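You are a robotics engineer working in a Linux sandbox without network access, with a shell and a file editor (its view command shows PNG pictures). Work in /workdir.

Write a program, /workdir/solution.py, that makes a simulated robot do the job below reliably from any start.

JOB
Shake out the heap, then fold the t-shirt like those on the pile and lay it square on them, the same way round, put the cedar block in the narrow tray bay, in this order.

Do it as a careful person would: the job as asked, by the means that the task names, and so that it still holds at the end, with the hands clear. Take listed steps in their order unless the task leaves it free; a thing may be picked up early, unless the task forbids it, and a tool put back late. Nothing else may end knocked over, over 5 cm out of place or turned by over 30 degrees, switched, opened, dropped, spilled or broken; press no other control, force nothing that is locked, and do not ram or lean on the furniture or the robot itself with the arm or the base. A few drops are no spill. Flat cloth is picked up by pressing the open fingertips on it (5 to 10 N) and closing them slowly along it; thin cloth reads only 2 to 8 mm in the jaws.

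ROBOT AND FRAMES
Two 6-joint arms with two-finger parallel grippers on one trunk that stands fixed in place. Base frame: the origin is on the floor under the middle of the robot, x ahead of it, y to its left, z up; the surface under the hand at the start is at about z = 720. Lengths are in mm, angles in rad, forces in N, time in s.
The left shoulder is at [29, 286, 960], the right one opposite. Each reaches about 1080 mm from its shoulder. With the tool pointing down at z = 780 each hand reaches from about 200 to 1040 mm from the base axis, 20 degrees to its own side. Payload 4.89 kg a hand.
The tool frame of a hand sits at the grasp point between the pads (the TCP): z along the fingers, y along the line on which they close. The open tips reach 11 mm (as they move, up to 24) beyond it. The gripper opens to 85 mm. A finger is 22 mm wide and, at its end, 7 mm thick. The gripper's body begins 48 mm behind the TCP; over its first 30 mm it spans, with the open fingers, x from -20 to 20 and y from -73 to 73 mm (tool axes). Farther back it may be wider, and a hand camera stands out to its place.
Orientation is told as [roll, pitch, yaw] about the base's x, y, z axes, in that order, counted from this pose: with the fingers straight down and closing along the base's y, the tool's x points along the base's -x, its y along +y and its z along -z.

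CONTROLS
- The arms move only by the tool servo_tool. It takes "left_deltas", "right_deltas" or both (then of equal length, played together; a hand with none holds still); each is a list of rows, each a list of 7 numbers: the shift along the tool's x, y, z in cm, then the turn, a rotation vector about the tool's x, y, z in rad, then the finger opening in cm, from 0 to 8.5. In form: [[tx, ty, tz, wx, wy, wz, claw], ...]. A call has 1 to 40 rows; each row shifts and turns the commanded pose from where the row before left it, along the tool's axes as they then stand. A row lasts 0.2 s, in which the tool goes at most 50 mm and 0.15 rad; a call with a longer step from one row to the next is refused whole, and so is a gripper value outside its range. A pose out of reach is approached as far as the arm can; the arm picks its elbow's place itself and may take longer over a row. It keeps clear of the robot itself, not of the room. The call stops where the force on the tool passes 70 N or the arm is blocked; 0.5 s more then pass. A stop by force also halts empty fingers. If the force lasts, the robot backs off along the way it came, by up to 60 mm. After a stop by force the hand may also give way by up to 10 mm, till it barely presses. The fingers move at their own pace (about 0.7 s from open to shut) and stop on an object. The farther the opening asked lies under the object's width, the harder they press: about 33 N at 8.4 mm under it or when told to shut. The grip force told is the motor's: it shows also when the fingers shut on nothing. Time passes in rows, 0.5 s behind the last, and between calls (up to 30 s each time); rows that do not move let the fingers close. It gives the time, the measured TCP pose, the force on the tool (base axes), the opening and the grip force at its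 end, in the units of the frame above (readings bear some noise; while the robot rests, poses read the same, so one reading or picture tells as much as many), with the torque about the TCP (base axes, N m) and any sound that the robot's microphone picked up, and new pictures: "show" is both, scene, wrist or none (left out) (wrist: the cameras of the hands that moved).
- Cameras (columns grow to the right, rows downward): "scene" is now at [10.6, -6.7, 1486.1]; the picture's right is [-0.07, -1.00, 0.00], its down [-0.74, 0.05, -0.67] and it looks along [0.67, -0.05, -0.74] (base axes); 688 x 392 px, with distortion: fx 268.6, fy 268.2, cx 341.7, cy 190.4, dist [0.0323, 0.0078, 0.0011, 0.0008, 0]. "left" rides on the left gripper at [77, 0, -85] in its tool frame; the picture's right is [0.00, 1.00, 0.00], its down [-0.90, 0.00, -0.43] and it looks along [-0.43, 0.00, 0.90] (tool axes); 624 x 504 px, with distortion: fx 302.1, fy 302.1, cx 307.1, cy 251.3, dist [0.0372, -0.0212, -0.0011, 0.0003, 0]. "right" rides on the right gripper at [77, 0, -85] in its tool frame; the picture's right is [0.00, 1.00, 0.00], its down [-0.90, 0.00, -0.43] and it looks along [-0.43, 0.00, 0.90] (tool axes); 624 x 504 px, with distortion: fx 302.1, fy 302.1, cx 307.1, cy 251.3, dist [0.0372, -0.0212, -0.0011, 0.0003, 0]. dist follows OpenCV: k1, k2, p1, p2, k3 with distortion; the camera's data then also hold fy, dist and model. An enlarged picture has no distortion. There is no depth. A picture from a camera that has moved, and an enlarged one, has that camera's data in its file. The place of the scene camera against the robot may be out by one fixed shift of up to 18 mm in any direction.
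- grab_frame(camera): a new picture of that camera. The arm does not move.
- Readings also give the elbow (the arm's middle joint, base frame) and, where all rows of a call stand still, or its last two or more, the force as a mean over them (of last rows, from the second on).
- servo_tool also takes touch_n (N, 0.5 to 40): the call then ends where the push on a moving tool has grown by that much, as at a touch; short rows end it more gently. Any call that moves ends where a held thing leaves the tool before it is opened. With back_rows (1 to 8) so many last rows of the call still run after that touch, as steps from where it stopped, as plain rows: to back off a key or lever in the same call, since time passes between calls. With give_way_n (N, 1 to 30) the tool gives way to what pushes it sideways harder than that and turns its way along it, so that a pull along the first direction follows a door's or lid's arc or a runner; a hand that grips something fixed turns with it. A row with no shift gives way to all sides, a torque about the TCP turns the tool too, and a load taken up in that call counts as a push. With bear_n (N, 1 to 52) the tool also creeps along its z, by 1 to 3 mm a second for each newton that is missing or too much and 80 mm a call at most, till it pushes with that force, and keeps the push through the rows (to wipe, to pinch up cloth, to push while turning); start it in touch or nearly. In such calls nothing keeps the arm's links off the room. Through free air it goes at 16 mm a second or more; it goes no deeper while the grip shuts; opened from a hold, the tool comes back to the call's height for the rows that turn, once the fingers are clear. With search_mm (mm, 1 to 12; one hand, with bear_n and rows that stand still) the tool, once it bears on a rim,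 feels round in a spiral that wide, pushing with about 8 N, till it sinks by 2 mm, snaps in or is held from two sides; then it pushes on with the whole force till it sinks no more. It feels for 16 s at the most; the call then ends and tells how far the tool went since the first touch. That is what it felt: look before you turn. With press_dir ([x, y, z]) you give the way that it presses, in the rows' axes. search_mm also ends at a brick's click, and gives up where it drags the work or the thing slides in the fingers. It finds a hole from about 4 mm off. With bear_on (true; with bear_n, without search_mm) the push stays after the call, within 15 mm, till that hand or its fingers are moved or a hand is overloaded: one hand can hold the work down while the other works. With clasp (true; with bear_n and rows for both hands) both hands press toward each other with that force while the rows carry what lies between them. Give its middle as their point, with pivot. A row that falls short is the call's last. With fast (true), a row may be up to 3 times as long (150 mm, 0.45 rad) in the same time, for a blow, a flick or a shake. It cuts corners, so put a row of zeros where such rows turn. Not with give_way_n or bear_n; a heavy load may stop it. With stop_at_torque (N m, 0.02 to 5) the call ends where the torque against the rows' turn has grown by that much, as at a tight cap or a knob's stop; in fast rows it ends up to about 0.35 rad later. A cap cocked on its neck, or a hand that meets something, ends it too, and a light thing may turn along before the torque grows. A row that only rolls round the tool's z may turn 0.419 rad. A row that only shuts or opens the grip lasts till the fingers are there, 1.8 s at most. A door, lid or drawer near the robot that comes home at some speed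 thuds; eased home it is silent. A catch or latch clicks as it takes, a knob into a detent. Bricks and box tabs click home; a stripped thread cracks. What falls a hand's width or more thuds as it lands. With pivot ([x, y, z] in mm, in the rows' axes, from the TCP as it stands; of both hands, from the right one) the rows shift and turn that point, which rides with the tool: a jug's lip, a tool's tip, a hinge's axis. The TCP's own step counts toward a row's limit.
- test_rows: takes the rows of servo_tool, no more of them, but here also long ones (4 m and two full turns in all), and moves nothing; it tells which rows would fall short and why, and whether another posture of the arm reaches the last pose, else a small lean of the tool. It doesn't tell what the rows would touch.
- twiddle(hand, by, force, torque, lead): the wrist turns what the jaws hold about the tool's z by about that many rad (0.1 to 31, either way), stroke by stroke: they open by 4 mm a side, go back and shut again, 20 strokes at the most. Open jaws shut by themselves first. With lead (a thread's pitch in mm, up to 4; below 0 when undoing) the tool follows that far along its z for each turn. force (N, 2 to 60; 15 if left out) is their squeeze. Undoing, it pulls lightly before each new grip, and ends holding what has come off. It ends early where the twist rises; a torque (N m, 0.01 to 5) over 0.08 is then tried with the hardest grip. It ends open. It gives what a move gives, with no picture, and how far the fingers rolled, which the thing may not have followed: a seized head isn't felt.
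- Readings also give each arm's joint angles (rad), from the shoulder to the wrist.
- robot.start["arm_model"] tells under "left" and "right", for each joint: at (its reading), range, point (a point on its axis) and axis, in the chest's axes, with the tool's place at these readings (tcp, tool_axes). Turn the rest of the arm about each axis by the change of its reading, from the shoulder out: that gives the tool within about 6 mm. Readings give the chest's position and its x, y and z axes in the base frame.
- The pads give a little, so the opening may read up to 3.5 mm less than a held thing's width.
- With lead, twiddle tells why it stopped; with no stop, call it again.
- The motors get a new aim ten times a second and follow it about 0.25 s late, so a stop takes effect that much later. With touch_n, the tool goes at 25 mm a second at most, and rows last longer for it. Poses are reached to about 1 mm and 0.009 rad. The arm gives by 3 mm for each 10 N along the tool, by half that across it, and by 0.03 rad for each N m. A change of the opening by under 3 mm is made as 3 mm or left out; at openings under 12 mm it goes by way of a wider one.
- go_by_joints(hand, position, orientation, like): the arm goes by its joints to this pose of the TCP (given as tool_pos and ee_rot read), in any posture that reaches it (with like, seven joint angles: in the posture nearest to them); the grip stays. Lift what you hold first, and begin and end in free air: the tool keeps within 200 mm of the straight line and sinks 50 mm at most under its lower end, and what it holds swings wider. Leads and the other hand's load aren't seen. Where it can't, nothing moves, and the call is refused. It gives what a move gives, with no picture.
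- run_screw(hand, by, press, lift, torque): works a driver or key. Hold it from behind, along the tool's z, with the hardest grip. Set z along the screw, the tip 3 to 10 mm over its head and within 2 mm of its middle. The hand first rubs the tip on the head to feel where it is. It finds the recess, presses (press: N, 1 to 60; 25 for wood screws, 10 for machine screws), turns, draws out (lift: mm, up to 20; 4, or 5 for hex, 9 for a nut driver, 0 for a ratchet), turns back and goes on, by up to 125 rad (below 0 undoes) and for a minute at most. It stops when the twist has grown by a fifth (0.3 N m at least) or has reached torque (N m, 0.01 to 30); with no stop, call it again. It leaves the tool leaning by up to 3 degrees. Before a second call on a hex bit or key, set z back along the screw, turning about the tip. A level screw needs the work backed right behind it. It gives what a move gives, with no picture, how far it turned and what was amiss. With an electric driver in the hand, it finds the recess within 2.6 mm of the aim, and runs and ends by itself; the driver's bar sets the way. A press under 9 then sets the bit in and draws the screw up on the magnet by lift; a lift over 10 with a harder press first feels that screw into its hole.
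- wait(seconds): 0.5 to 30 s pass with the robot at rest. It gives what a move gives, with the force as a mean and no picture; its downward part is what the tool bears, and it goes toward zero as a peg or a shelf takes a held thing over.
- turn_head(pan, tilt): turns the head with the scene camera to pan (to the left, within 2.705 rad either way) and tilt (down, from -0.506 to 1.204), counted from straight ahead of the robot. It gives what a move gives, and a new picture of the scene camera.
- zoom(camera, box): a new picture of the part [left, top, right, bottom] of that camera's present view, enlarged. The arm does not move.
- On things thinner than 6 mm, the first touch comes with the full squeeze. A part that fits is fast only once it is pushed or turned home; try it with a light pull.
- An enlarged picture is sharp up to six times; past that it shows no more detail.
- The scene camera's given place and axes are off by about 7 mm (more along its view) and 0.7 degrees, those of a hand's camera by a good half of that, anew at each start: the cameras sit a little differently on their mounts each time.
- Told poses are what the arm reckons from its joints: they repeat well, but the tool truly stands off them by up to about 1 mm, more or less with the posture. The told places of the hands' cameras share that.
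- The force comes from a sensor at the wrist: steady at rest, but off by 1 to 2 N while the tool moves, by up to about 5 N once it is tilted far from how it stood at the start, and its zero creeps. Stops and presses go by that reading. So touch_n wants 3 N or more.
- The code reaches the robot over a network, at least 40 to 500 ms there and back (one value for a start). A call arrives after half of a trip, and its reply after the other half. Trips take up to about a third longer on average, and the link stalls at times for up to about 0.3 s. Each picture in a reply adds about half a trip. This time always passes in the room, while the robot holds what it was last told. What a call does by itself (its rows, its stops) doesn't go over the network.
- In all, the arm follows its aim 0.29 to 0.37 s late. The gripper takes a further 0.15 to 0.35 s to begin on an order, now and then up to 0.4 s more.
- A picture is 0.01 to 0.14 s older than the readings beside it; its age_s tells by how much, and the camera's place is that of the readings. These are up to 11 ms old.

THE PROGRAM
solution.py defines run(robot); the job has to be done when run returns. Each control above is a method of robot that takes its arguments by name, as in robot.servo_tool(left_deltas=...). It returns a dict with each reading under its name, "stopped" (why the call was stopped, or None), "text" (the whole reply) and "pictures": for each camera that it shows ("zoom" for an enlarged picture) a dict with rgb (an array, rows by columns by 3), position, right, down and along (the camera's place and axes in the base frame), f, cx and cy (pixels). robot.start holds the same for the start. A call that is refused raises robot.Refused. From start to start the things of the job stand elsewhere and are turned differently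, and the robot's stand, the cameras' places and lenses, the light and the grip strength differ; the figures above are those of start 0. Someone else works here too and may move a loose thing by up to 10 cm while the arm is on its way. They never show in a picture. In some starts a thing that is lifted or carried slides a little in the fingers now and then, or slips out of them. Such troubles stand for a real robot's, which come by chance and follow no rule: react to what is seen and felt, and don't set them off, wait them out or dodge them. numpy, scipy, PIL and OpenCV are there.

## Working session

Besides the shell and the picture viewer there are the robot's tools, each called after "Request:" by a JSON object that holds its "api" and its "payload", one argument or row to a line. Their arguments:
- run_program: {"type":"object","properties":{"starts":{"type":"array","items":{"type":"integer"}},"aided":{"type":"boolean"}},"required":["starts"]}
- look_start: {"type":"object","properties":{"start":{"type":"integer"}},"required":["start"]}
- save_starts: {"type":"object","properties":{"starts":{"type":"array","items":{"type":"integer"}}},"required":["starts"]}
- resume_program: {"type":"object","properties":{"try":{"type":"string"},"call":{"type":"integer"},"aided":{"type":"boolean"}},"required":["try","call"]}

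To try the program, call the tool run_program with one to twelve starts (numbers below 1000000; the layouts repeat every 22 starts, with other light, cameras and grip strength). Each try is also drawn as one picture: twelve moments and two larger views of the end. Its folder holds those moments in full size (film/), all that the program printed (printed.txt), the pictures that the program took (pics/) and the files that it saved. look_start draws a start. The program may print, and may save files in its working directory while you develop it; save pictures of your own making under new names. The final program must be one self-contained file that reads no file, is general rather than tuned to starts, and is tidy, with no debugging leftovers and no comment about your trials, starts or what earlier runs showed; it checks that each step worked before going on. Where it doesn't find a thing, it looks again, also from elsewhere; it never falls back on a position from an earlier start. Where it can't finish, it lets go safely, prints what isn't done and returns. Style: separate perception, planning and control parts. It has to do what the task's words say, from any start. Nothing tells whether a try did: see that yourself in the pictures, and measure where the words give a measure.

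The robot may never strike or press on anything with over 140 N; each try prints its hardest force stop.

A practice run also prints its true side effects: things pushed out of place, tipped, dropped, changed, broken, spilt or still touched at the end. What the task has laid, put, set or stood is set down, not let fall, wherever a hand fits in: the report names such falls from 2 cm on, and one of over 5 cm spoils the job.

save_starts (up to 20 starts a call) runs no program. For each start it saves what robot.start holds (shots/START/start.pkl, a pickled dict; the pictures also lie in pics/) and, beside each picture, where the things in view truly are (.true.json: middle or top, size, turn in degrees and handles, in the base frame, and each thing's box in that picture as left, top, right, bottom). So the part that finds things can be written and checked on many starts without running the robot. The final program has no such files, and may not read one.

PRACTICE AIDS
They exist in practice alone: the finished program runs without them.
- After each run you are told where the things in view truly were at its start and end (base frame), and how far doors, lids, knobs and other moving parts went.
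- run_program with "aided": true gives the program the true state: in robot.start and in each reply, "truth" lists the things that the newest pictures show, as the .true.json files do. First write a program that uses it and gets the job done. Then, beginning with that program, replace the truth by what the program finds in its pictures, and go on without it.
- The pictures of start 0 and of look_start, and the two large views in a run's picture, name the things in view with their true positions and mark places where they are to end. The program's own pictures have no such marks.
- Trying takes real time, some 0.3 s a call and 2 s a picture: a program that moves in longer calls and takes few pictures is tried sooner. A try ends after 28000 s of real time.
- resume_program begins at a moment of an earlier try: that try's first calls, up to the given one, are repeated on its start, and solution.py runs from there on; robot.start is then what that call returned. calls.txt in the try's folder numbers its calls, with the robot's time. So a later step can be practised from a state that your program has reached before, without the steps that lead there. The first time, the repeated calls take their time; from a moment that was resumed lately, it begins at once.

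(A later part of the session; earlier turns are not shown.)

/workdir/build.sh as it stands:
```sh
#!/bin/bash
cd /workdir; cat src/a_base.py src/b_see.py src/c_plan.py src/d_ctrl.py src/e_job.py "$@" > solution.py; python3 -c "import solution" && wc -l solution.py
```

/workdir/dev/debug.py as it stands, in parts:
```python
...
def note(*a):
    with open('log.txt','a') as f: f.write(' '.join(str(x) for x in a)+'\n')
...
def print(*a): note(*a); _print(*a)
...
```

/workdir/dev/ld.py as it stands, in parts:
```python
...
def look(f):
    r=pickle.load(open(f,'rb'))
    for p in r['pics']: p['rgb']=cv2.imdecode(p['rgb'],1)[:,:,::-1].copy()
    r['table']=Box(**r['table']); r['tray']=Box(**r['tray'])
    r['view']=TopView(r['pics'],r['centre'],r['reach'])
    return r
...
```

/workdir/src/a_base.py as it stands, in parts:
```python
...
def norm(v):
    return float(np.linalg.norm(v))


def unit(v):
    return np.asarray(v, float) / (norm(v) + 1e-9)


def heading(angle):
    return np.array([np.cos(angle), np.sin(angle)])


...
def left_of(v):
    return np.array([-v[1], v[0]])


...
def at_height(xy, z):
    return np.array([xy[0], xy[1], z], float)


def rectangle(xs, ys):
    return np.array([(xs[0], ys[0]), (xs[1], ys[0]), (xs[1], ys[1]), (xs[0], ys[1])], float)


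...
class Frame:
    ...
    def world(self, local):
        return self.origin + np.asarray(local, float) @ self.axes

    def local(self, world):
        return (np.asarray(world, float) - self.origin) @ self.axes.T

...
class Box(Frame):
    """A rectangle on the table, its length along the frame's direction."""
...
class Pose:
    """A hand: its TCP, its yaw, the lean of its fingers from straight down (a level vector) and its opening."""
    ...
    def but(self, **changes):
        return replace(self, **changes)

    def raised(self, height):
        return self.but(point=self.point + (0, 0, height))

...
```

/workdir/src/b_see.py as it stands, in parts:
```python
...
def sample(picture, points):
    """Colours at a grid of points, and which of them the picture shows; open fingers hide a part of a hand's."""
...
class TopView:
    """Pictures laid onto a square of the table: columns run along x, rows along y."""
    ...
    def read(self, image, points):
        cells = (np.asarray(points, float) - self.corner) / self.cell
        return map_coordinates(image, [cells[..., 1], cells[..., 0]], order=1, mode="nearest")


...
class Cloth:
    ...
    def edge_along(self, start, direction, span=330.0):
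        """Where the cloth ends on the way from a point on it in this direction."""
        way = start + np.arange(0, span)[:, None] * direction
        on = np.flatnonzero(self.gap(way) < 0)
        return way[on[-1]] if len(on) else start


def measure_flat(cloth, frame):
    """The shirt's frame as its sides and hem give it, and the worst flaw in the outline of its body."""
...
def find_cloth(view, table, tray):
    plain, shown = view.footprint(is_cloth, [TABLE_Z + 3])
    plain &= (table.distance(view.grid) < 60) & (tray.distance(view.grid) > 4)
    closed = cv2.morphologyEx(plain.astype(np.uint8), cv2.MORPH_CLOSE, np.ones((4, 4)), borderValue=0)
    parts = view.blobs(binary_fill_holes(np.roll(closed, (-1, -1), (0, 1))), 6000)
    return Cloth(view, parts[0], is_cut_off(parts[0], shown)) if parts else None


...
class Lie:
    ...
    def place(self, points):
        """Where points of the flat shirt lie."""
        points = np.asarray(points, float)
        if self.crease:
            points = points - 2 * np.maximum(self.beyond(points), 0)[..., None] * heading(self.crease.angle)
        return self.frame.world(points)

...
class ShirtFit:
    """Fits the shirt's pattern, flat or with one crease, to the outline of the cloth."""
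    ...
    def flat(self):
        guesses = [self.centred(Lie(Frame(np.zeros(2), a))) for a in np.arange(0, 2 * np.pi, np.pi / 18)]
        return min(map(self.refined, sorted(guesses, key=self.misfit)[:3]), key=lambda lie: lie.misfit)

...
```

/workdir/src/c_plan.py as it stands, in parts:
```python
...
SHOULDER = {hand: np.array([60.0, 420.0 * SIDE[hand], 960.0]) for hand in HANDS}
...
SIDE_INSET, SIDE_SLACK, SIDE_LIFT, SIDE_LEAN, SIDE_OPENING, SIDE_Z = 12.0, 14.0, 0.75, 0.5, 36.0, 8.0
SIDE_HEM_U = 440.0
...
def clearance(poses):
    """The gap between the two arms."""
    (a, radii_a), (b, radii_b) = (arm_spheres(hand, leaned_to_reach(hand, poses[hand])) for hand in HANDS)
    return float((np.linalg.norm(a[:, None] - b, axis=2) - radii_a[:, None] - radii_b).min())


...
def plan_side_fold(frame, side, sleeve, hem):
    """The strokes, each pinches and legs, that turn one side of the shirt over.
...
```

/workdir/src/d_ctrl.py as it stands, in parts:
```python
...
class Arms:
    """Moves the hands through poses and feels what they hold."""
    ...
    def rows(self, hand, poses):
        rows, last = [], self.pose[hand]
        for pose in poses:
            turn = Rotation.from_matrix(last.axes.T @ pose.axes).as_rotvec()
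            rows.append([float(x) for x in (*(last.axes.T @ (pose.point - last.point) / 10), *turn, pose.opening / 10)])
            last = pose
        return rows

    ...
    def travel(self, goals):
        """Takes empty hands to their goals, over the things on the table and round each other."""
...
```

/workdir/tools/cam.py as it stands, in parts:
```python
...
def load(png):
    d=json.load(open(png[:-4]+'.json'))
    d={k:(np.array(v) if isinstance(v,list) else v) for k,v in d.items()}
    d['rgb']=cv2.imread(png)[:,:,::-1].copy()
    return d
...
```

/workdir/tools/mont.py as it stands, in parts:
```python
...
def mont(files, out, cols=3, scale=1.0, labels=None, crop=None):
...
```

```bash
cd /workdir; grep -n "force\|short\|blocked" runs/022_start{65,87,109,43,59,60,61,63,66,67}/moves.txt | grep -v "robot's body; short by 2[0-9].0" | cut -c10-330
```

```text
start65/moves.txt:12:22 t46.8 n9 R[710, -983, 740] F[1.0, 0.2, 1.2] o70.0 g41 stopped in row 9 (right hand): the force on the tool changed by as much as was asked; the 
start65/moves.txt:39:54 t123.5 n5 L[613, -102, 1195] F[0.3, -2.5, -1.4] o3.6 g13 R[774, -624, 1195] F[-1.5, 2.6, -1.5] o2.0 g42 stopped in row 5 (left hand): the force on the tool changed by as much as was asked; the c
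start65/moves.txt:50:67 t155.4 n17 L[636, -177, 1194] F[-0.3, -2.7, -1.8] o3.2 g42 R[754, -548, 1198] F[-0.1, 2.6, -0.8] o3.6 g42 stopped in row 10 (left hand): the force on the tool changed by as much as was asked; the 
start65/moves.txt:90:113 t271.1 n5 L[615, -112, 1194] F[0.5, -2.7, -0.1] o2.8 g38 R[772, -615, 1195] F[-0.7, 3.1, -0.5] o4.1 g42 stopped in row 4 (right hand): the force on the tool changed by as much as was asked; the 
start65/moves.txt:101:126 t297.9 n3 L[767, -157, 1224] F[-1.9, -3.9, -2.3] o3.2 g42 R[871, -493, 1226] F[-0.2, 3.7, -0.4] o3.2 g36 stopped in row 3 (left hand): the force on the tool changed by as much as was asked; the c
start65/moves.txt:133:164 t386.4 n6 L[619, -117, 1195] F[-0.1, -2.9, -0.1] o4.1 g6 R[769, -608, 1196] F[-1.5, 3.3, -1.2] o4.1 g42 stopped in row 5 (right hand): the force on the tool changed by as much as was asked; the 
start65/moves.txt:164:200 t483.9 n4 L[611, -100, 1195] F[0.3, -2.2, -0.1] o3.6 g12 R[775, -626, 1195] F[-1.4, 3.7, -0.9] o4.1 g5 stopped in row 4 (left hand): the force on the tool changed by as much as was asked; the c
start65/moves.txt:176:214 t513.6 n4 L[768, -164, 1224] F[-1.9, -3.1, -2.2] o3.6 g42 R[868, -487, 1225] F[0.1, 2.7, -0.6] o2.4 g41 stopped in row 3 (right hand): the force on the tool changed by as much as was asked; the 
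start65/moves.txt:206:254 t592.8 n1 R[596, -555, 744] F[-0.1, 1.0, 1.5] o0.0 g34 stopped in row 1 (right hand): the force on the tool passed its limit at 70 N (the reading
start65/moves.txt:231:282 t652.8 n6 L[616, -111, 1195] F[1.0, -2.8, 0.0] o3.2 g34 R[772, -615, 1195] F[-0.7, 1.9, -1.4] o3.2 g42 stopped in row 5 (left hand): the force on the tool changed by as much as was asked; the c
start65/moves.txt:250:304 t711.1 n5 L[617, -112, 1194] F[0.7, -3.3, 0.5] o3.2 g38 R[773, -614, 1195] F[-1.9, 3.9, -2.0] o4.1 g9 stopped in row 4 (right hand): the force on the tool changed by as much as was asked; the 
start65/moves.txt:261:317 t739.5 n4 L[767, -161, 1224] F[-2.2, -3.8, -1.5] o3.2 g42 R[868, -486, 1225] F[-1.1, 3.2, -1.5] o2.8 g42 stopped in row 3 (left hand): the force on the tool changed by as much as was asked; the c
start65/moves.txt:292:354 t831.9 n6 L[617, -117, 1194] F[0.1, -1.8, -0.1] o2.8 g42 R[772, -609, 1195] F[-1.5, 3.1, -1.2] o2.4 g42 stopped in row 5 (left hand): the force on the tool changed by as much as was asked; the c
start65/moves.txt:303:367 t867.8 n19 L[638, -182, 1196] F[-1.3, -3.4, -1.1] o2.4 g42 R[749, -544, 1194] F[-1.0, 2.6, -0.5] o3.6 g16 stopped in row 12 (right hand): the force on the tool changed by as much as was asked; the
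start65/moves.txt:314:380 t897.8 n4 L[767, -158, 1224] F[-2.2, -4.9, -1.6] o2.4 g42 R[867, -494, 1227] F[-0.7, 3.6, -0.5] o2.8 g42 stopped in row 4 (right hand): the force on the tool changed by as much as was asked; the 
start65/moves.txt:345:417 t981.3 n1 R[598, -562, 744] F[-0.9, 0.6, 1.9] o0.0 g34 stopped in row 1 (right hand): the force on the tool passed its limit at 70 N (the reading
start65/moves.txt:364:439 t1037.0 n4 L[610, -97, 1194] F[0.4, -2.9, -0.7] o3.6 g42 R[777, -631, 1195] F[-1.9, 3.1, -1.6] o2.8 g42 stopped in row 4 (left hand): the force on the tool changed by as much as was asked; the c
start65/moves.txt:375:452 t1067.7 n8 L[632, -159, 1196] F[0.0, -2.4, 0.4] o3.2 g42 R[758, -567, 1195] F[-1.2, 3.4, -0.7] o3.6 g42 stopped in row 3 (right hand): the force on the tool changed by as much as was asked; the 
start65/moves.txt:386:465 t1100.3 n3 L[767, -156, 1225] F[-2.4, -3.0, -0.8] o3.6 g4 R[870, -491, 1225] F[-0.5, 3.0, -1.3] o3.6 g42 stopped in row 3 (left hand): the force on the tool changed by as much as was asked; the c
start65/moves.txt:397:480 t1135.7 n8 L[628, -152, 1195] F[0.5, -3.3, -0.2] o4.3 g42 R[759, -574, 1195] F[-0.5, 3.3, -1.2] o3.6 g16 stopped in row 4 (left hand): the force on the tool changed by as much as was asked; the c
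start65/moves.txt:408:493 t1167.5 n3 L[767, -158, 1225] F[-2.3, -4.3, -1.2] o3.6 g40 R[869, -490, 1225] F[-0.4, 3.3, -1.1] o4.3 g7 stopped in row 3 (right hand): the force on the tool changed by as much as was asked; the 
start87/moves.txt:12:23 t50.3 n8 R[715, -983, 742] F[-0.7, -0.1, 0.5] o70.0 g32 stopped in row 8 (right hand): the force on the tool changed by as much as was asked; the 
start87/moves.txt:39:55 t130.7 n6 L[614, -99, 1195] F[0.9, -2.8, -0.4] o3.6 g28 R[775, -626, 1196] F[-1.3, 1.8, -0.7] o2.0 g32 stopped in row 6 (right hand): the force on the tool changed by as much as was asked; the 
start87/moves.txt:50:68 t162.6 n17 L[667, -272, 1195] F[0.3, -2.3, 0.3] o3.6 g32 R[724, -458, 1194] F[-0.6, 2.0, -0.6] o3.3 g32 stopped in row 2 (left hand): the force on the tool changed by as much as was asked; the c
start87/moves.txt:88:112 t289.5 n6 L[621, -130, 1194] F[1.1, -3.3, -0.6] o6.9 g6 R[768, -600, 1196] F[-1.1, 3.1, -0.4] o4.3 g5 stopped in row 4 (left hand): the force on the tool changed by as much as was asked; the c
start87/moves.txt:100:126 t324.3 n5 L[622, -131, 1194] F[0.7, -3.3, -0.6] o6.9 g20 R[770, -596, 1197] F[-0.9, 3.0, -1.6] o4.3 g6 stopped in row 3 (left hand): the force on the tool changed by as much as was asked; the c
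start87/moves.txt:111:139 t353.5 n3 L[769, -156, 1225] F[0.5, -2.5, -0.2] o2.0 g32 R[872, -495, 1226] F[-0.9, 1.2, 0.3] o2.6 g32 stopped in row 3 (left hand): the force on the tool changed by as much as was asked; the c
start87/moves.txt:143:177 t445.2 n10 L[627, -146, 1195] F[1.0, -3.0, -0.4] o3.6 g32 R[763, -583, 1193] F[-0.9, 2.5, -1.2] o3.3 g32 stopped in row 6 (left hand): the force on the tool changed by as much as was asked; the c
start87/moves.txt:163:200 t503.1 n7 L[616, -111, 1195] F[0.8, -0.9, 0.2] o4.0 g32 R[775, -616, 1194] F[-0.2, 0.5, -1.6] o3.6 g22 stopped in row 7 (right hand): the force on the tool changed by as much as was asked; the 
start87/moves.txt:175:214 t539.5 n3 L[612, -93, 1195] F[1.6, -3.7, -0.3] o4.3 g4 R[780, -634, 1194] F[-1.1, 3.0, -2.0] o3.3 g32 stopped in row 3 (right hand): the force on the tool changed by as much as was asked; the 
start87/moves.txt:186:227 t570.6 n4 L[767, -158, 1226] F[1.3, -2.7, 0.0] o3.3 g32 R[872, -494, 1224] F[-0.7, 1.9, 0.0] o3.3 g32 stopped in row 4 (left hand): the force on the tool changed by as much as was asked; the c
start87/moves.txt:215:263 t660.5 n6 L[616, -106, 1195] F[1.4, -3.2, 0.1] o3.6 g22 R[775, -621, 1194] F[-0.8, 2.8, -1.4] o5.0 g31 stopped in row 6 (left hand): the force on the tool changed by as much as was asked; the c
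start87/moves.txt:227:277 t692.7 n4 L[613, -94, 1195] F[1.8, -3.8, 0.0] o3.3 g32 R[778, -634, 1194] F[-1.3, 3.2, -1.4] o1.3 g32 stopped in row 4 (right hand): the force on the tool changed by as much as was asked; the 
start87/moves.txt:238:290 t722.6 n3 L[769, -162, 1224] F[0.8, -1.5, 0.0] o3.3 g32 R[870, -487, 1224] F[-0.3, 0.2, -0.6] o3.3 g32 stopped in row 3 (right hand): the force on the tool changed by as much as was asked; the 
start87/moves.txt:270:328 t813.5 n6 L[619, -115, 1195] F[1.1, -2.1, 0.1] o4.0 g32 R[772, -612, 1195] F[-1.2, 2.7, 0.0] o2.3 g30 stopped in row 5 (right hand): the force on the tool changed by as much as was asked; the 
start87/moves.txt:316:383 t950.5 n7 L[617, -112, 1195] F[1.1, -3.0, 0.1] o2.6 g32 R[774, -617, 1194] F[-0.6, 2.9, -0.4] o2.6 g32 stopped in row 7 (left hand): the force on the tool changed by as much as was asked; the c
start87/moves.txt:327:396 t985.7 n8 L[618, -120, 1194] F[1.0, -3.0, -0.4] o3.6 g32 R[772, -611, 1195] F[-0.5, 2.1, -1.1] o4.0 g10 stopped in row 7 (left hand): the force on the tool changed by as much as was asked; the c
start87/moves.txt:339:410 t1016.5 n3 L[767, -159, 1224] F[0.9, -2.7, 0.0] o3.3 g32 R[872, -494, 1225] F[-0.2, 2.0, 0.4] o3.3 g32 stopped in row 3 (right hand): the force on the tool changed by as much as was asked; the 
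start109/moves.txt:21:34 t64.7 n9 R[712, -982, 744] F[-0.3, -0.4, 1.6] o69.9 g36 stopped in row 9 (right hand): the force on the tool changed by as much as was asked; the 
start109/moves.txt:48:66 t141.7 n5 L[612, -95, 1196] F[1.1, -2.2, -0.3] o5.3 g4 R[776, -627, 1196] F[-0.4, 3.2, 0.4] o1.9 g36 stopped in row 5 (right hand): the force on the tool changed by as much as was asked; the 
start109/moves.txt:59:79 t170.3 n16 L[662, -259, 1194] F[0.2, -1.8, -0.2] o4.2 g36 R[727, -466, 1196] F[-0.7, 1.6, 0.1] o3.0 g36 stopped in row 2 (right hand): the force on the tool changed by as much as was asked; the 
start109/moves.txt:79:102 t226.3 n4 L[609, -95, 1194] F[1.0, -2.0, -0.2] o3.0 g35 R[778, -635, 1195] F[-1.0, 3.7, -0.5] o2.3 g36 stopped in row 4 (right hand): the force on the tool changed by as much as was asked; the 
start109/moves.txt:111:139 t316.0 n4 L[615, -106, 1196] F[1.1, -2.4, -0.5] o3.0 g36 R[774, -617, 1194] F[-0.7, 3.3, -0.3] o3.4 g36 stopped in row 4 (right hand): the force on the tool changed by as much as was asked; the 
start109/moves.txt:122:152 t348.5 n3 L[767, -157, 1226] F[1.7, -2.5, 0.0] o3.4 g36 R[870, -490, 1225] F[-0.4, 4.1, 0.6] o2.3 g36 stopped in row 3 (right hand): the force on the tool changed by as much as was asked; the 
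start109/moves.txt:153:189 t433.8 n8 L[623, -135, 1193] F[1.1, -1.9, -0.7] o4.2 g36 R[764, -588, 1194] F[-1.1, 3.3, 0.1] o3.4 g36 stopped in row 5 (right hand): the force on the tool changed by as much as was asked; the 
start109/moves.txt:172:211 t490.6 n8 L[627, -146, 1194] F[0.8, -2.0, -0.3] o5.7 g26 R[760, -580, 1196] F[-1.0, 2.4, 0.4] o2.3 g36 stopped in row 4 (right hand): the force on the tool changed by as much as was asked; the 
start109/moves.txt:191:233 t551.3 n7 L[622, -125, 1195] F[0.8, -1.9, -0.1] o3.4 g10 R[767, -600, 1196] F[-1.1, 3.3, 0.2] o3.0 g12 stopped in row 5 (right hand): the force on the tool changed by as much as was asked; the 
start109/moves.txt:202:246 t582.2 n5 L[617, -112, 1195] F[1.2, -2.6, -0.5] o2.3 g36 R[771, -610, 1196] F[-1.0, 3.8, -0.4] o3.4 g36 stopped in row 4 (right hand): the force on the tool changed by as much as was asked; the 
start109/moves.txt:213:259 t610.9 n4 L[768, -163, 1224] F[1.0, -2.8, 0.4] o2.7 g36 R[868, -483, 1226] F[0.4, 3.8, 0.2] o2.3 g35 stopped in row 3 (right hand): the force on the tool changed by as much as was asked; the 
start109/moves.txt:278:340 t780.8 n2 R[174, -648, 820] F[-0.3, -0.5, 1.0] o28.5 g0 right hand out of reach, approached as far as the arm can: row 1 (row 1: the arm would meet the robot's body; short by 5.0 mm and 0.0 rad)
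start109/moves.txt:288:352 t802.4 n2 R[174, -647, 819] F[-0.3, -0.6, 0.8] o28.5 g0 right hand out of reach, approached as far as the arm can: row 1 (row 1: the arm would meet the robot's body; short by 3.0 mm and 0.0 rad)
start43/moves.txt:11:21 t46.2 n9 R[762, -940, 740] F[-0.4, 0.0, 1.8] o70.0 g39 stopped in row 9 (right hand): the force on the tool changed by as much as was asked; the 
start43/moves.txt:38:53 t128.2 n5 L[614, -105, 1195] F[0.4, -2.4, 0.2] o2.8 g39 R[779, -621, 1196] F[-1.0, 2.1, 0.6] o2.8 g39 stopped in row 5 (left hand): the force on the tool changed by as much as was asked; the c
start43/moves.txt:49:66 t166.6 n16 L[634, -158, 1194] F[0.4, -2.6, 0.3] o4.0 g12 R[760, -569, 1198] F[-1.0, 2.6, 0.7] o3.2 g39 stopped in row 11 (right hand): the force on the tool changed by as much as was asked; the
start43/moves.txt:60:79 t197.2 n4 L[769, -162, 1224] F[-0.4, -3.6, 0.1] o3.2 g39 R[870, -487, 1226] F[-1.4, 2.3, 0.1] o2.8 g39 stopped in row 4 (right hand): the force on the tool changed by as much as was asked; the 
start43/moves.txt:92:117 t296.1 n6 L[616, -112, 1194] F[1.3, -3.9, -0.4] o3.2 g35 R[775, -615, 1196] F[-1.2, 2.8, 0.3] o3.5 g10 stopped in row 6 (left hand): the force on the tool changed by as much as was asked; the c
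start43/moves.txt:111:139 t360.6 n6 L[617, -109, 1195] F[0.3, -3.3, -0.5] o6.0 g6 R[776, -617, 1193] F[-1.3, 2.5, 0.2] o2.8 g10 stopped in row 6 (left hand): the force on the tool changed by as much as was asked; the c
start43/moves.txt:130:161 t421.3 n5 L[615, -106, 1194] F[1.0, -3.3, -0.7] o3.2 g39 R[774, -620, 1194] F[-1.6, 2.9, 0.4] o3.5 g39 stopped in row 5 (right hand): the force on the tool changed by as much as was asked; the 
start43/moves.txt:142:175 t454.6 n3 L[613, -104, 1193] F[0.4, -3.6, -0.3] o4.0 g39 R[776, -620, 1195] F[-1.4, 2.6, 0.8] o3.5 g39 stopped in row 3 (right hand): the force on the tool changed by as much as was asked; the 
start43/moves.txt:153:188 t487.8 n3 L[769, -159, 1224] F[-1.0, -4.1, 0.8] o4.0 g11 R[870, -493, 1226] F[-1.4, 2.2, -0.2] o2.8 g39 stopped in row 3 (left hand): the force on the tool changed by as much as was asked; the c
start59/moves.txt:22:33 t72.9 n14 L[759, 342, 929] F[-0.4, -0.5, -0.4] o3.2 g34 left hand out of reach, approached as far as the arm can: row 13 (row 13: joint 6 at its end (1 is at the shoulder); short by 11.0 mm and 0.017 rad)
start59/moves.txt:49:64 t154.2 n8 L[692, 292, 1195] F[-0.3, -1.8, 0.1] o3.8 g33 R[647, -180, 1194] F[0.4, 2.3, -0.6] o6.4 g6 stopped in row 5 (right hand): the force on the tool changed by as much as was asked; the 
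start59/moves.txt:68:86 t210.8 n5 L[698, 325, 1196] F[-0.4, -1.1, -0.4] o3.5 g8 R[645, -219, 1194] F[0.5, 2.9, -0.2] o3.2 g34 stopped in row 5 (left hand): the force on the tool changed by as much as was asked; the c
start59/moves.txt:99:122 t296.6 n5 L[696, 304, 1193] F[-0.7, -2.1, -0.2] o4.5 g34 R[643, -194, 1196] F[1.2, 2.6, 0.1] o3.5 g35 stopped in row 3 (left hand): the force on the tool changed by as much as was asked; the c
start59/moves.txt:110:135 t330.4 n3 L[817, 216, 1225] F[0.0, -2.7, 0.3] o3.5 g11 R[782, -130, 1225] F[-0.2, 2.2, -1.1] o3.5 g34 stopped in row 3 (right hand): the force on the tool changed by as much as was asked; the 
start59/moves.txt:170:211 t529.4 n7 R[941, -443, 745] F[0.4, 0.3, 0.6] o70.1 g35 stopped in row 7 (right hand): the force on the tool changed by as much as was asked; the 
start60/moves.txt:27:39 t98.7 n5 L[678, 361, 1196] F[0.8, -2.4, -0.9] o4.0 g5 R[679, -189, 1195] F[-0.1, 2.7, -0.1] o3.6 g12 stopped in row 5 (right hand): the force on the tool changed by as much as was asked; the 
start60/moves.txt:38:52 t127.8 n3 L[807, 260, 1226] F[1.4, -1.4, 0.8] o2.4 g37 R[810, -88, 1224] F[0.3, 1.7, -0.4] o3.6 g37 stopped in row 3 (right hand): the force on the tool changed by as much as was asked; the 
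start60/moves.txt:100:130 t333.5 n8 L[624, 157, 740] F[0.9, 1.0, 0.4] o70.0 g37 stopped in row 8 (left hand): the force on the tool changed by as much as was asked; the c
start60/moves.txt:109:141 t358.0 n8 R[620, -361, 745] F[0.5, -0.4, 1.4] o70.0 g37 stopped in row 8 (right hand): the force on the tool changed by as much as was asked; the 
start61/moves.txt:27:39 t90.8 n5 L[596, 341, 1195] F[0.3, -2.5, -0.6] o4.5 g24 R[592, -221, 1195] F[0.5, 3.4, -0.4] o2.5 g6 stopped in row 5 (left hand): the force on the tool changed by as much as was asked; the c
start61/moves.txt:39:53 t126.9 n17 L[590, 254, 1196] F[0.3, -2.2, -0.3] o4.5 g13 R[597, -135, 1192] F[0.1, 3.4, -0.4] o3.6 g23 stopped in row 11 (right hand): the force on the tool changed by as much as was asked; the
start61/moves.txt:58:75 t183.9 n4 L[593, 337, 1195] F[0.8, -2.2, -0.7] o2.8 g5 R[592, -222, 1194] F[0.0, 3.3, -0.5] o3.6 g5 stopped in row 4 (left hand): the force on the tool changed by as much as was asked; the c
start61/moves.txt:70:89 t215.8 n4 L[726, 229, 1224] F[1.1, -3.2, -0.5] o3.1 g24 R[726, -116, 1224] F[0.7, 3.6, 0.9] o4.5 g5 stopped in row 4 (left hand): the force on the tool changed by as much as was asked; the c
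start61/moves.txt:106:136 t311.8 n6 L[594, 327, 1195] F[0.0, -2.2, -0.4] o3.6 g24 R[593, -212, 1194] F[0.2, 3.3, -0.5] o3.9 g5 stopped in row 6 (right hand): the force on the tool changed by as much as was asked; the 
start61/moves.txt:117:149 t341.8 n5 L[593, 322, 1196] F[0.2, -2.0, -0.2] o3.9 g3 R[591, -204, 1193] F[0.9, 2.6, -0.4] o4.5 g24 stopped in row 4 (right hand): the force on the tool changed by as much as was asked; the 
start61/moves.txt:128:162 t368.1 n4 L[723, 232, 1225] F[1.1, -3.6, 0.0] o3.6 g24 R[723, -114, 1225] F[0.9, 3.7, 1.2] o2.5 g24 stopped in row 4 (left hand): the force on the tool changed by as much as was asked; the c
start61/moves.txt:171:218 t486.4 n13 L[592, 253, 1193] F[0.0, 0.1, -0.5] o2.8 g9 R[595, -136, 1195] F[0.0, 0.1, -0.4] o0.3 g0 stopped in row 6 (left hand): the force on the tool changed by as much as was asked; the c
start61/moves.txt:202:253 t567.2 n5 L[592, 340, 1194] F[0.5, -3.4, -0.3] o3.1 g24 R[595, -224, 1192] F[-0.5, 3.2, -0.2] o2.8 g18 stopped in row 5 (right hand): the force on the tool changed by as much as was asked; the 
start61/moves.txt:214:267 t604.9 n18 L[590, 257, 1195] F[0.1, -2.9, 0.1] o3.9 g24 R[596, -141, 1193] F[0.3, 2.9, -0.6] o4.8 g5 stopped in row 12 (right hand): the force on the tool changed by as much as was asked; the
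start61/moves.txt:225:280 t631.0 n5 L[723, 216, 1226] F[1.1, -3.8, 0.1] o2.8 g24 R[726, -102, 1225] F[0.3, 3.1, 0.7] o2.8 g24 stopped in row 3 (right hand): the force on the tool changed by as much as was asked; the 
start61/moves.txt:237:296 t667.0 n4 L[726, 225, 1224] F[1.0, -3.5, 0.1] o3.1 g8 R[724, -107, 1225] F[0.1, 3.2, 0.7] o3.1 g24 stopped in row 3 (right hand): the force on the tool changed by as much as was asked; the 
start61/moves.txt:297:372 t854.7 n8 R[497, -438, 745] F[0.2, 0.7, 0.8] o70.0 g24 stopped in row 8 (right hand): the force on the tool changed by as much as was asked; the 
start63/moves.txt:27:39 t89.4 n5 L[713, 335, 1194] F[-0.4, -2.5, -0.6] o3.6 g35 R[714, -209, 1194] F[-1.1, 3.3, -1.2] o2.9 g23 stopped in row 5 (left hand): the force on the tool changed by as much as was asked; the c
start63/moves.txt:39:53 t125.8 n3 L[714, 344, 1194] F[0.8, -3.2, -0.6] o4.0 g7 R[715, -219, 1195] F[-1.1, 3.4, -0.6] o3.6 g9 stopped in row 3 (right hand): the force on the tool changed by as much as was asked; the 
start63/moves.txt:50:66 t155.2 n3 L[843, 235, 1226] F[-0.6, -2.2, -2.5] o2.5 g36 R[844, -108, 1223] F[0.3, 2.3, -1.0] o3.6 g36 stopped in row 3 (right hand): the force on the tool changed by as much as was asked; the 
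start63/moves.txt:133:167 t415.9 n6 L[714, 328, 1195] F[0.2, -3.8, -1.2] o3.6 g32 R[715, -202, 1195] F[0.0, 3.2, -0.3] o4.3 g8 stopped in row 6 (left hand): the force on the tool changed by as much as was asked; the c
start63/moves.txt:163:202 t509.7 n4 L[715, 328, 1195] F[-0.4, -1.3, -0.6] o3.6 g35 R[713, -204, 1195] F[-1.3, 2.3, -1.2] o4.3 g5 stopped in row 4 (left hand): the force on the tool changed by as much as was asked; the c
start63/moves.txt:174:215 t540.2 n3 L[842, 235, 1224] F[0.3, -3.8, -2.8] o3.2 g36 R[843, -110, 1226] F[0.4, 2.6, -0.9] o3.6 g36 stopped in row 3 (left hand): the force on the tool changed by as much as was asked; the c
start63/moves.txt:235:292 t731.6 n8 L[674, 207, 740] F[0.1, -0.2, 0.2] o69.8 g36 stopped in row 8 (left hand): the force on the tool changed by as much as was asked; the c
start63/moves.txt:244:303 t755.8 n8 R[614, -338, 744] F[-0.4, -0.1, 1.0] o69.8 g36 stopped in row 8 (right hand): the force on the tool changed by as much as was asked; the 
start66/moves.txt:39:53 t133.0 n5 L[674, 292, 1196] F[-0.2, -3.3, -0.4] o3.9 g25 R[673, -246, 1195] F[0.3, 3.5, -0.1] o3.1 g13 stopped in row 5 (left hand): the force on the tool changed by as much as was asked; the c
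start66/moves.txt:50:66 t164.4 n3 L[804, 195, 1224] F[-0.5, -1.8, -0.1] o2.5 g30 R[803, -152, 1225] F[1.0, 2.1, 1.2] o2.8 g31 stopped in row 3 (left hand): the force on the tool changed by as much as was asked; the c
start66/moves.txt:61:81 t203.0 n3 L[802, 198, 1225] F[-0.7, -2.4, -0.9] o4.8 g7 R[804, -152, 1225] F[1.2, 2.4, 1.1] o3.1 g10 stopped in row 3 (left hand): the force on the tool changed by as much as was asked; the c
start66/moves.txt:121:157 t404.1 n9 R[564, -315, 744] F[0.3, -0.7, 0.4] o70.0 g30 stopped in row 9 (right hand): the force on the tool changed by as much as was asked; the 
start67/moves.txt:27:39 t81.8 n6 L[700, 384, 1195] F[-0.2, -1.9, 0.3] o3.6 g24 R[600, -115, 1195] F[0.2, 2.6, -0.4] o5.2 g24 stopped in row 5 (right hand): the force on the tool changed by as much as was asked; the 
start67/moves.txt:38:52 t111.3 n14 L[675, 264, 1195] F[-0.6, -2.8, -0.3] o4.4 g24 R[624, 4, 1195] F[0.7, 2.9, -0.4] o4.0 g23 stopped in row 2 (right hand): the force on the tool changed by as much as was asked; the 
start67/moves.txt:57:74 t167.8 n5 L[706, 408, 1194] F[-0.3, -1.7, -0.3] o3.2 g8 R[594, -136, 1196] F[0.4, 2.8, -0.1] o4.0 g23 stopped in row 5 (left hand): the force on the tool changed by as much as was asked; the c
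start67/moves.txt:68:87 t198.0 n16 L[672, 240, 1197] F[-0.8, -4.8, 0.2] o3.2 g24 R[625, 31, 1194] F[1.0, 5.2, 0.2] o4.4 g24 stopped in row 2 (right hand): the force on the tool changed by as much as was asked; the 
start67/moves.txt:87:109 t250.3 n4 L[706, 412, 1195] F[-0.1, -2.4, -0.6] o2.8 g24 R[593, -142, 1195] F[0.2, 3.4, -0.3] o6.0 g3 stopped in row 4 (left hand): the force on the tool changed by as much as was asked; the c
start67/moves.txt:106:131 t300.8 n5 L[703, 395, 1196] F[-0.3, -1.9, -0.5] o4.4 g24 R[594, -126, 1194] F[0.6, 3.1, -0.5] o5.2 g24 stopped in row 5 (right hand): the force on the tool changed by as much as was asked; the 
start67/moves.txt:125:153 t348.9 n8 L[698, 375, 1195] F[-0.3, -1.7, -0.3] o3.2 g24 R[599, -108, 1193] F[0.0, 3.0, -0.2] o3.6 g24 stopped in row 6 (left hand): the force on the tool changed by as much as was asked; the c
start67/moves.txt:155:188 t431.6 n4 L[703, 394, 1195] F[-0.5, -2.8, -0.6] o4.4 g24 R[597, -126, 1195] F[0.7, 3.4, -0.4] o3.6 g24 stopped in row 4 (left hand): the force on the tool changed by as much as was asked; the c
start67/moves.txt:166:201 t461.3 n3 L[810, 277, 1225] F[-0.7, -2.0, -1.7] o3.6 g23 R[742, -59, 1224] F[0.6, 3.8, -1.3] o3.6 g24 stopped in row 3 (left hand): the force on the tool changed by as much as was asked; the c
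start67/moves.txt:227:278 t635.5 n9 R[891, -336, 744] F[0.4, 0.0, 1.2] o70.0 g23 stopped in row 9 (right hand): the force on the tool changed by as much as was asked; the 
```

```bash
cd /workdir; cat dev/t_flaws.py | head -20; python3 - <<'E'
exec(open('/workdir/dev/ld.py').read())
ims=[];labs=[]
for f in sorted(glob.glob('runs/022_start*/stack*.pkl')):
    r=look(f); pile=r['tray']; v=TopView(r['pics'],pile.origin,190,1.0)
    g=np.arange(-190,190,1.0); U,V=np.meshgrid(-g,-g,indexing='ij'); W=pile.world(np.dstack([U,V]))
    im=sample(r['pics'][0],np.dstack([W,np.full(U.shape,778.)]))[0][:,:,::-1].copy().astype(np.uint8)
    cv2.rectangle(im,(190-108,190-122),(190+108,190+122),(0,255,255),1)
    ims.append(im); labs.append(f[9:])
mont(ims,'v/l.png',4,1.0,labs)
E
sed -n 203,208p runs/022_start65/moves.txt | cut -c1-200; grep -n "^254\|^ *254" runs/022_start65/calls.txt | cut -c1-400
```

```text
exec(open('dev/ld.py').read())
for n,p,b in pickle.load(open('/tmp/stacks.pkl','rb')):
    pile=Box(**b); r=measure_stack(TopView([p],pile.origin,340,1.0),pile); print(n.ljust(12),' '.join('%s %.2f'%(k[:5],v) for k,v in r.items()),'<<<'*int(max(r.values())>.88))
251 t588.0 n8 R[596, -555, 813] F[0.1, 0.9, 0.0] o36.0 g0 
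252 t589.8 n5 R[596, -555, 743] F[0.8, 0.1, 1.8] o36.0 g0 
253 t590.7 n1 R[596, -555, 743] F[-0.8, 0.1, 7.2] o36.0 g0 
254 t592.8 n1 R[596, -555, 744] F[-0.1, 1.0, 1.5] o0.0 g34 stopped in row 1 (right hand): the force on the tool passed its limit at 70 N (the reading
255 t594.3 n1 R[596, -555, 744] F[0.5, 0.7, -0.4] o36.0 g0 
256 t595.7 n3 R[594, -550, 813] F[0.5, 0.0, 0.1] o36.0 g0 
254:254 592.8 s servo_tool
```

View /workdir/v/l.png

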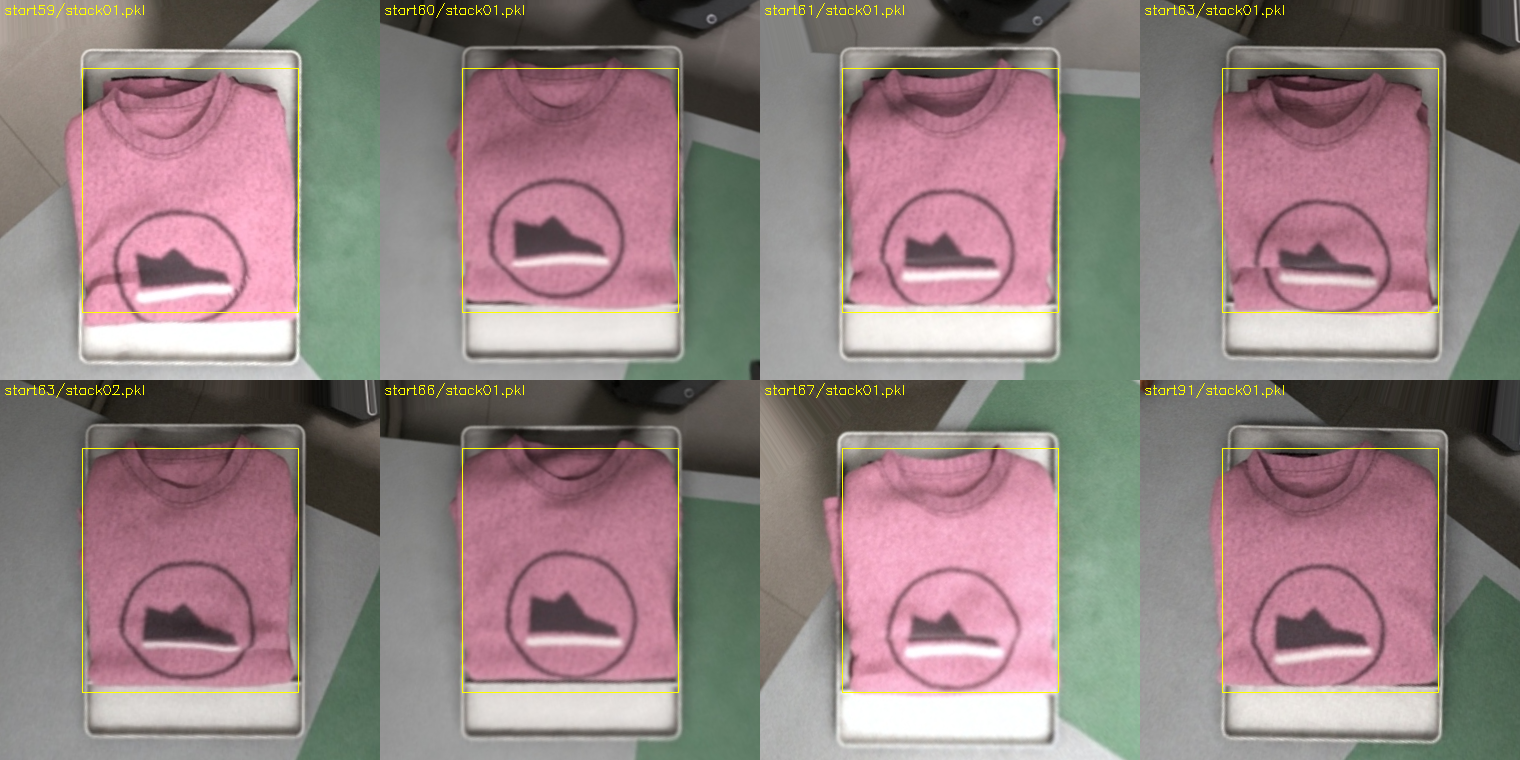

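```bash
cd /workdir; grep -n "look20 \|look32 " -A7 runs/022_start65/log.txt | grep pinch; python3 dev/seq.py 4 330 380 022_65:20,32,41 022_69:10; python3 - <<'E'
exec(open('/workdir/dev/ld.py').read())
P=pickle.load(open('runs/022_start65/place.pkl','rb')); mat=Box(**P['mat']); print(mat.local((596,-555)),mat.local((598,-562)))
r=look('runs/022_start69/look10.pkl'); cloth=find_cloth(r['view'],r['table'],r['tray']); frame=measure_flat(cloth,ShirtFit(cloth).flat().frame)[0]
side=-1; out = side * left_of(heading(frame.angle))
edges = [cloth.edge_along(frame.world((u, 0)), out) for u in range(80, 171, 5)]
tip = max(edges, key=lambda xy: xy @ out - 0.25 * abs(frame.local(xy)[0] - 140))
sleeve = tip + (SIDE_INSET + 6) * unit(cloth.points[np.linalg.norm(cloth.points - tip, axis=1) < 40].mean(axis=0) - tip)
hem = cloth.edge_along(frame.world((SIDE_HEM_U, 0)), out) - SIDE_INSET * out
for poses,legs in plan_side_fold(frame,side,sleeve,hem):
    print({h:(p.point.round(),round(p.yaw,2),p.lean.round(2)) for h,p in poses.items()},clearance(poses),clearance({h:p.raised(70) for h,p in poses.items()}),[round(clearance(l)) for l in legs])
print(clearance({'left':poses['left'].but(point=np.array([934,344,823.])),'right':poses['right'].but(point=np.array([596,312,813.]))}))
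E
```

```text
118-  pinch {'r': (4.3, [890.0, -512.0], 0.0)}
119-  pinch {'r': (36.0, [596.0, -555.0], 0.0)}
120-this attempt at the shirt ends: a side of the shirt could not be pinched
195-  pinch {'r': (4.8, [939.0, -536.0], 0.0)}
196-  pinch {'r': (36.0, [601.0, -567.0], 0.0)}
197-this attempt at the shirt ends: a side of the shirt could not be pinched
[  80.45100561 -168.54296231] [  86.8264776  -172.05769657]
{'right': (array([597., 310., 743.]), np.float64(-0.01), array([ 0.03, -0.  ])), 'left': (array([953., 345., 742.]), np.float64(-0.01), array([ 0., -0.]))} 16.338066500067185 -9.046685080811955 [18, 19, 19, 24, 31, 39, 49, 58, 65, 74, 79, 78]
18.81727064135481
```

View /workdir/v/l.png

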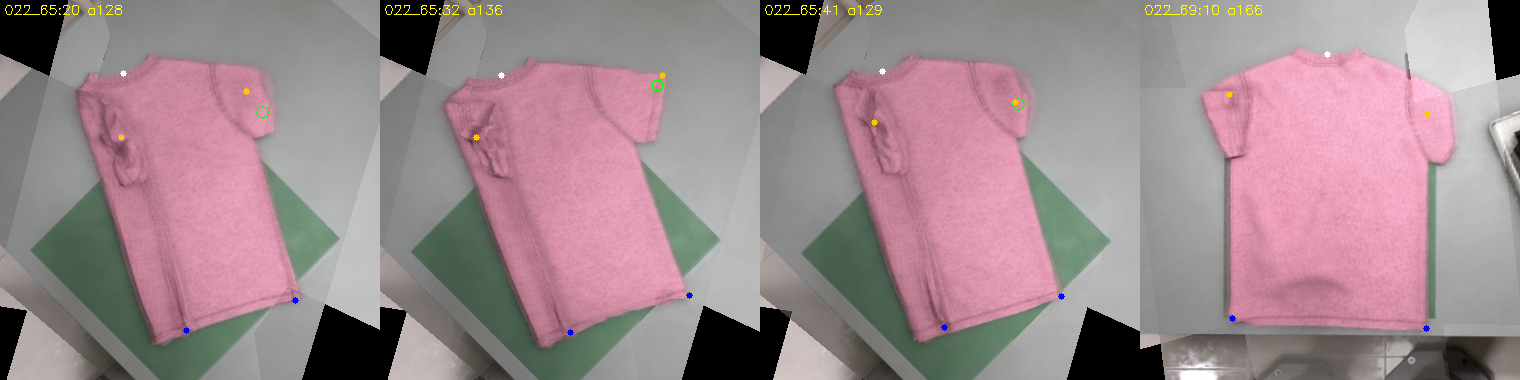

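```bash
cd /workdir; cat > dev/x_near.py <<'E'
def _experiment(robot):
    arms=Arms(robot); arms.travel({'right':Pose(np.array([330.,-620,950]),-0.5,opening=28.0)})
    first=True
    for bdeg in (-85,-63,-35,0,25):
      for yo in (0,1.57,-1.57):
        for ln in (0,0.15,0.3):
            out=[]
            for d in (220,240,260,280,300,320,340):
                b=np.radians(bdeg); xy=SHOULDER['right'][:2]+d*heading(b)
                p=Pose(at_height(xy,745),b+yo,-ln*heading(b),28.0)
                far=p.but(point=at_height(SHOULDER['right'][:2]+450*heading(b),900))
                r=robot.test_rows(right_deltas=arms.rows('right',[far,p]))
                t=r['text']
                if first: note(t); first=False
                import re
                m=re.search(r'row 2: ([^;]*); short by ([\d.]+)',t)
                out.append('%d:%s'%(d,'ok' if not m else m.group(1)[-6:]+m.group(2)[:-2]))
            note(bdeg,yo,ln,' '.join(out))
E
./build.sh dev/debug.py dev/x_near.py
```

```text
2098 solution.py
```

Request:
{"api": "run_program", "payload": {
  "starts": [43],
  "aided": true
}}

```text
start 43: the program ran to its end; ended at 90 s after 316 calls; force stops 0; side effects: none; picture: runs/023_start43/film.png
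truly, at the start (base frame, mm): pink t-shirt middle [592.0, -673.0, 755.0], its own corners (two of the hem, then the upper outer ends) [[538.0, -613.0, 722.0], [605.0, -654.0, 721.0], [534.0, -755.0, 721.0], [601.0, -579.0, 723.0]], the middle of its top edge [621.0, -776.0, 722.0], 17% lying open; cedar block middle [731.0, -97.0, 731.0], turned -117.0 degrees
truly, at the end (base frame, mm): pink t-shirt middle [592.0, -673.0, 755.0], its own corners (two of the hem, then the upper outer ends) [[538.0, -613.0, 722.0], [605.0, -654.0, 721.0], [534.0, -755.0, 721.0], [601.0, -579.0, 723.0]], the middle of its top edge [621.0, -776.0, 722.0], 17% lying open; cedar block middle [731.0, -97.0, 731.0], turned -117.0 degrees; narrow tray bay top [191.0, -672.0, 724.0], turned -141.0 degrees; folded pink t-shirt middle [301.0, -801.0, 755.0], turned -140.0 degrees; white clothes tray middle [282.0, -784.0, 728.0], turned -141.0 degrees; folded black t-shirt middle [298.0, -812.0, 734.0], turned -142.0 degrees
```

```bash
cd /workdir; cat runs/023_start43/log.txt | cut -c1-400
```

```text
right hand would fall short: row 2 (row 2: the arm would meet the robot's body; short by 61.0 mm and 0.0 rad; another posture of the arm reaches the last pose)
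-85 0 0 220:s body61 240:s body41 260:s body20 280:ok 300:ok 320:ok 340:ok
-85 0 0.15 220:s body22 240:ok 260:ok 280:ok 300:ok 320:ok 340:ok
-85 0 0.3 220:ok 240:ok 260:ok 280:ok 300:ok 320:ok 340:ok
-85 1.57 0 220:s body61 240:s body41 260:s body20 280:ok 300:ok 320:ok 340:ok
-85 1.57 0.15 220:s body22 240:ok 260:ok 280:ok 300:ok 320:ok 340:ok
-85 1.57 0.3 220:ok 240:ok 260:ok 280:ok 300:ok 320:ok 340:ok
-85 -1.57 0 220:s body61 240:s body41 260:s body20 280:ok 300:ok 320:ok 340:ok
-85 -1.57 0.15 220:s body22 240:ok 260:ok 280:ok 300:ok 320:ok 340:ok
-85 -1.57 0.3 220:ok 240:ok 260:ok 280:ok 300:ok 320:ok 340:ok
-63 0 0 220:s body62 240:s body41 260:s body21 280:ok 300:ok 320:ok 340:ok
-63 0 0.15 220:s body23 240:ok 260:ok 280:ok 300:ok 320:ok 340:ok
-63 0 0.3 220:ok 240:ok 260:ok 280:ok 300:ok 320:ok 340:ok
-63 1.57 0 220:s body62 240:s body41 260:s body21 280:ok 300:ok 320:ok 340:ok
-63 1.57 0.15 220:s body23 240:ok 260:ok 280:ok 300:ok 320:ok 340:ok
-63 1.57 0.3 220:ok 240:ok 260:ok 280:ok 300:ok 320:ok 340:ok
-63 -1.57 0 220:s body62 240:s body41 260:s body21 280:ok 300:ok 320:ok 340:ok
-63 -1.57 0.15 220:s body23 240:ok 260:ok 280:ok 300:ok 320:ok 340:ok
-63 -1.57 0.3 220:ok 240:ok 260:ok 280:ok 300:ok 320:ok 340:ok
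-35 0 0 220:s body62 240:s body42 260:s body21 280:ok 300:ok 320:ok 340:ok
-35 0 0.15 220:s body23 240:ok 260:ok 280:ok 300:ok 320:ok 340:ok
-35 0 0.3 220:ok 240:ok 260:ok 280:ok 300:ok 320:ok 340:ok
-35 1.57 0 220:s body62 240:s body42 260:s body21 280:ok 300:ok 320:ok 340:ok
-35 1.57 0.15 220:s body23 240:ok 260:ok 280:ok 300:ok 320:ok 340:ok
-35 1.57 0.3 220:ok 240:ok 260:ok 280:ok 300:ok 320:ok 340:ok
-35 -1.57 0 220:s body62 240:s body42 260:s body21 280:ok 300:ok 320:ok 340:ok
-35 -1.57 0.15 220:s body23 240:ok 260:ok 280:ok 300:ok 320:ok 340:ok
-35 -1.57 0.3 220:ok 240:ok 260:ok 280:ok 300:ok 320:ok 340:ok
0 0 0 220:s body62 240:s body42 260:s body21 280:ok 300:ok 320:ok 340:ok
0 0 0.15 220:s body25 240:ok 260:ok 280:ok 300:ok 320:ok 340:ok
0 0 0.3 220:ok 240:ok 260:ok 280:ok 300:ok 320:ok 340:ok
0 1.57 0 220:s body62 240:s body42 260:s body21 280:ok 300:ok 320:ok 340:ok
0 1.57 0.15 220:s body25 240:ok 260:ok 280:ok 300:ok 320:ok 340:ok
0 1.57 0.3 220:ok 240:ok 260:ok 280:ok 300:ok 320:ok 340:ok
0 -1.57 0 220:s body62 240:s body42 260:s body21 280:ok 300:ok 320:ok 340:ok
0 -1.57 0.15 220:s body25 240:ok 260:ok 280:ok 300:ok 320:ok 340:ok
0 -1.57 0.3 220:ok 240:ok 260:ok 280:ok 300:ok 320:ok 340:ok
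25 0 0 220:s body62 240:s body42 260:s body21 280:ok 300:ok 320:ok 340:ok
25 0 0.15 220:s body25 240:ok 260:ok 280:ok 300:ok 320:ok 340:ok
25 0 0.3 220:ok 240:ok 260:ok 280:ok 300:ok 320:ok 340:ok
25 1.57 0 220:s body62 240:s body42 260:s body21 280:ok 300:ok 320:ok 340:ok
25 1.57 0.15 220:s body25 240:ok 260:ok 280:ok 300:ok 320:ok 340:ok
25 1.57 0.3 220:ok 240:ok 260:ok 280:ok 300:ok 320:ok 340:ok
25 -1.57 0 220:s body62 240:s body42 260:s body21 280:ok 300:ok 320:ok 340:ok
25 -1.57 0.15 220:s body25 240:ok 260:ok 280:ok 300:ok 320:ok 340:ok
25 -1.57 0.3 220:ok 240:ok 260:ok 280:ok 300:ok 320:ok 340:ok
end c316 t2 r73
```

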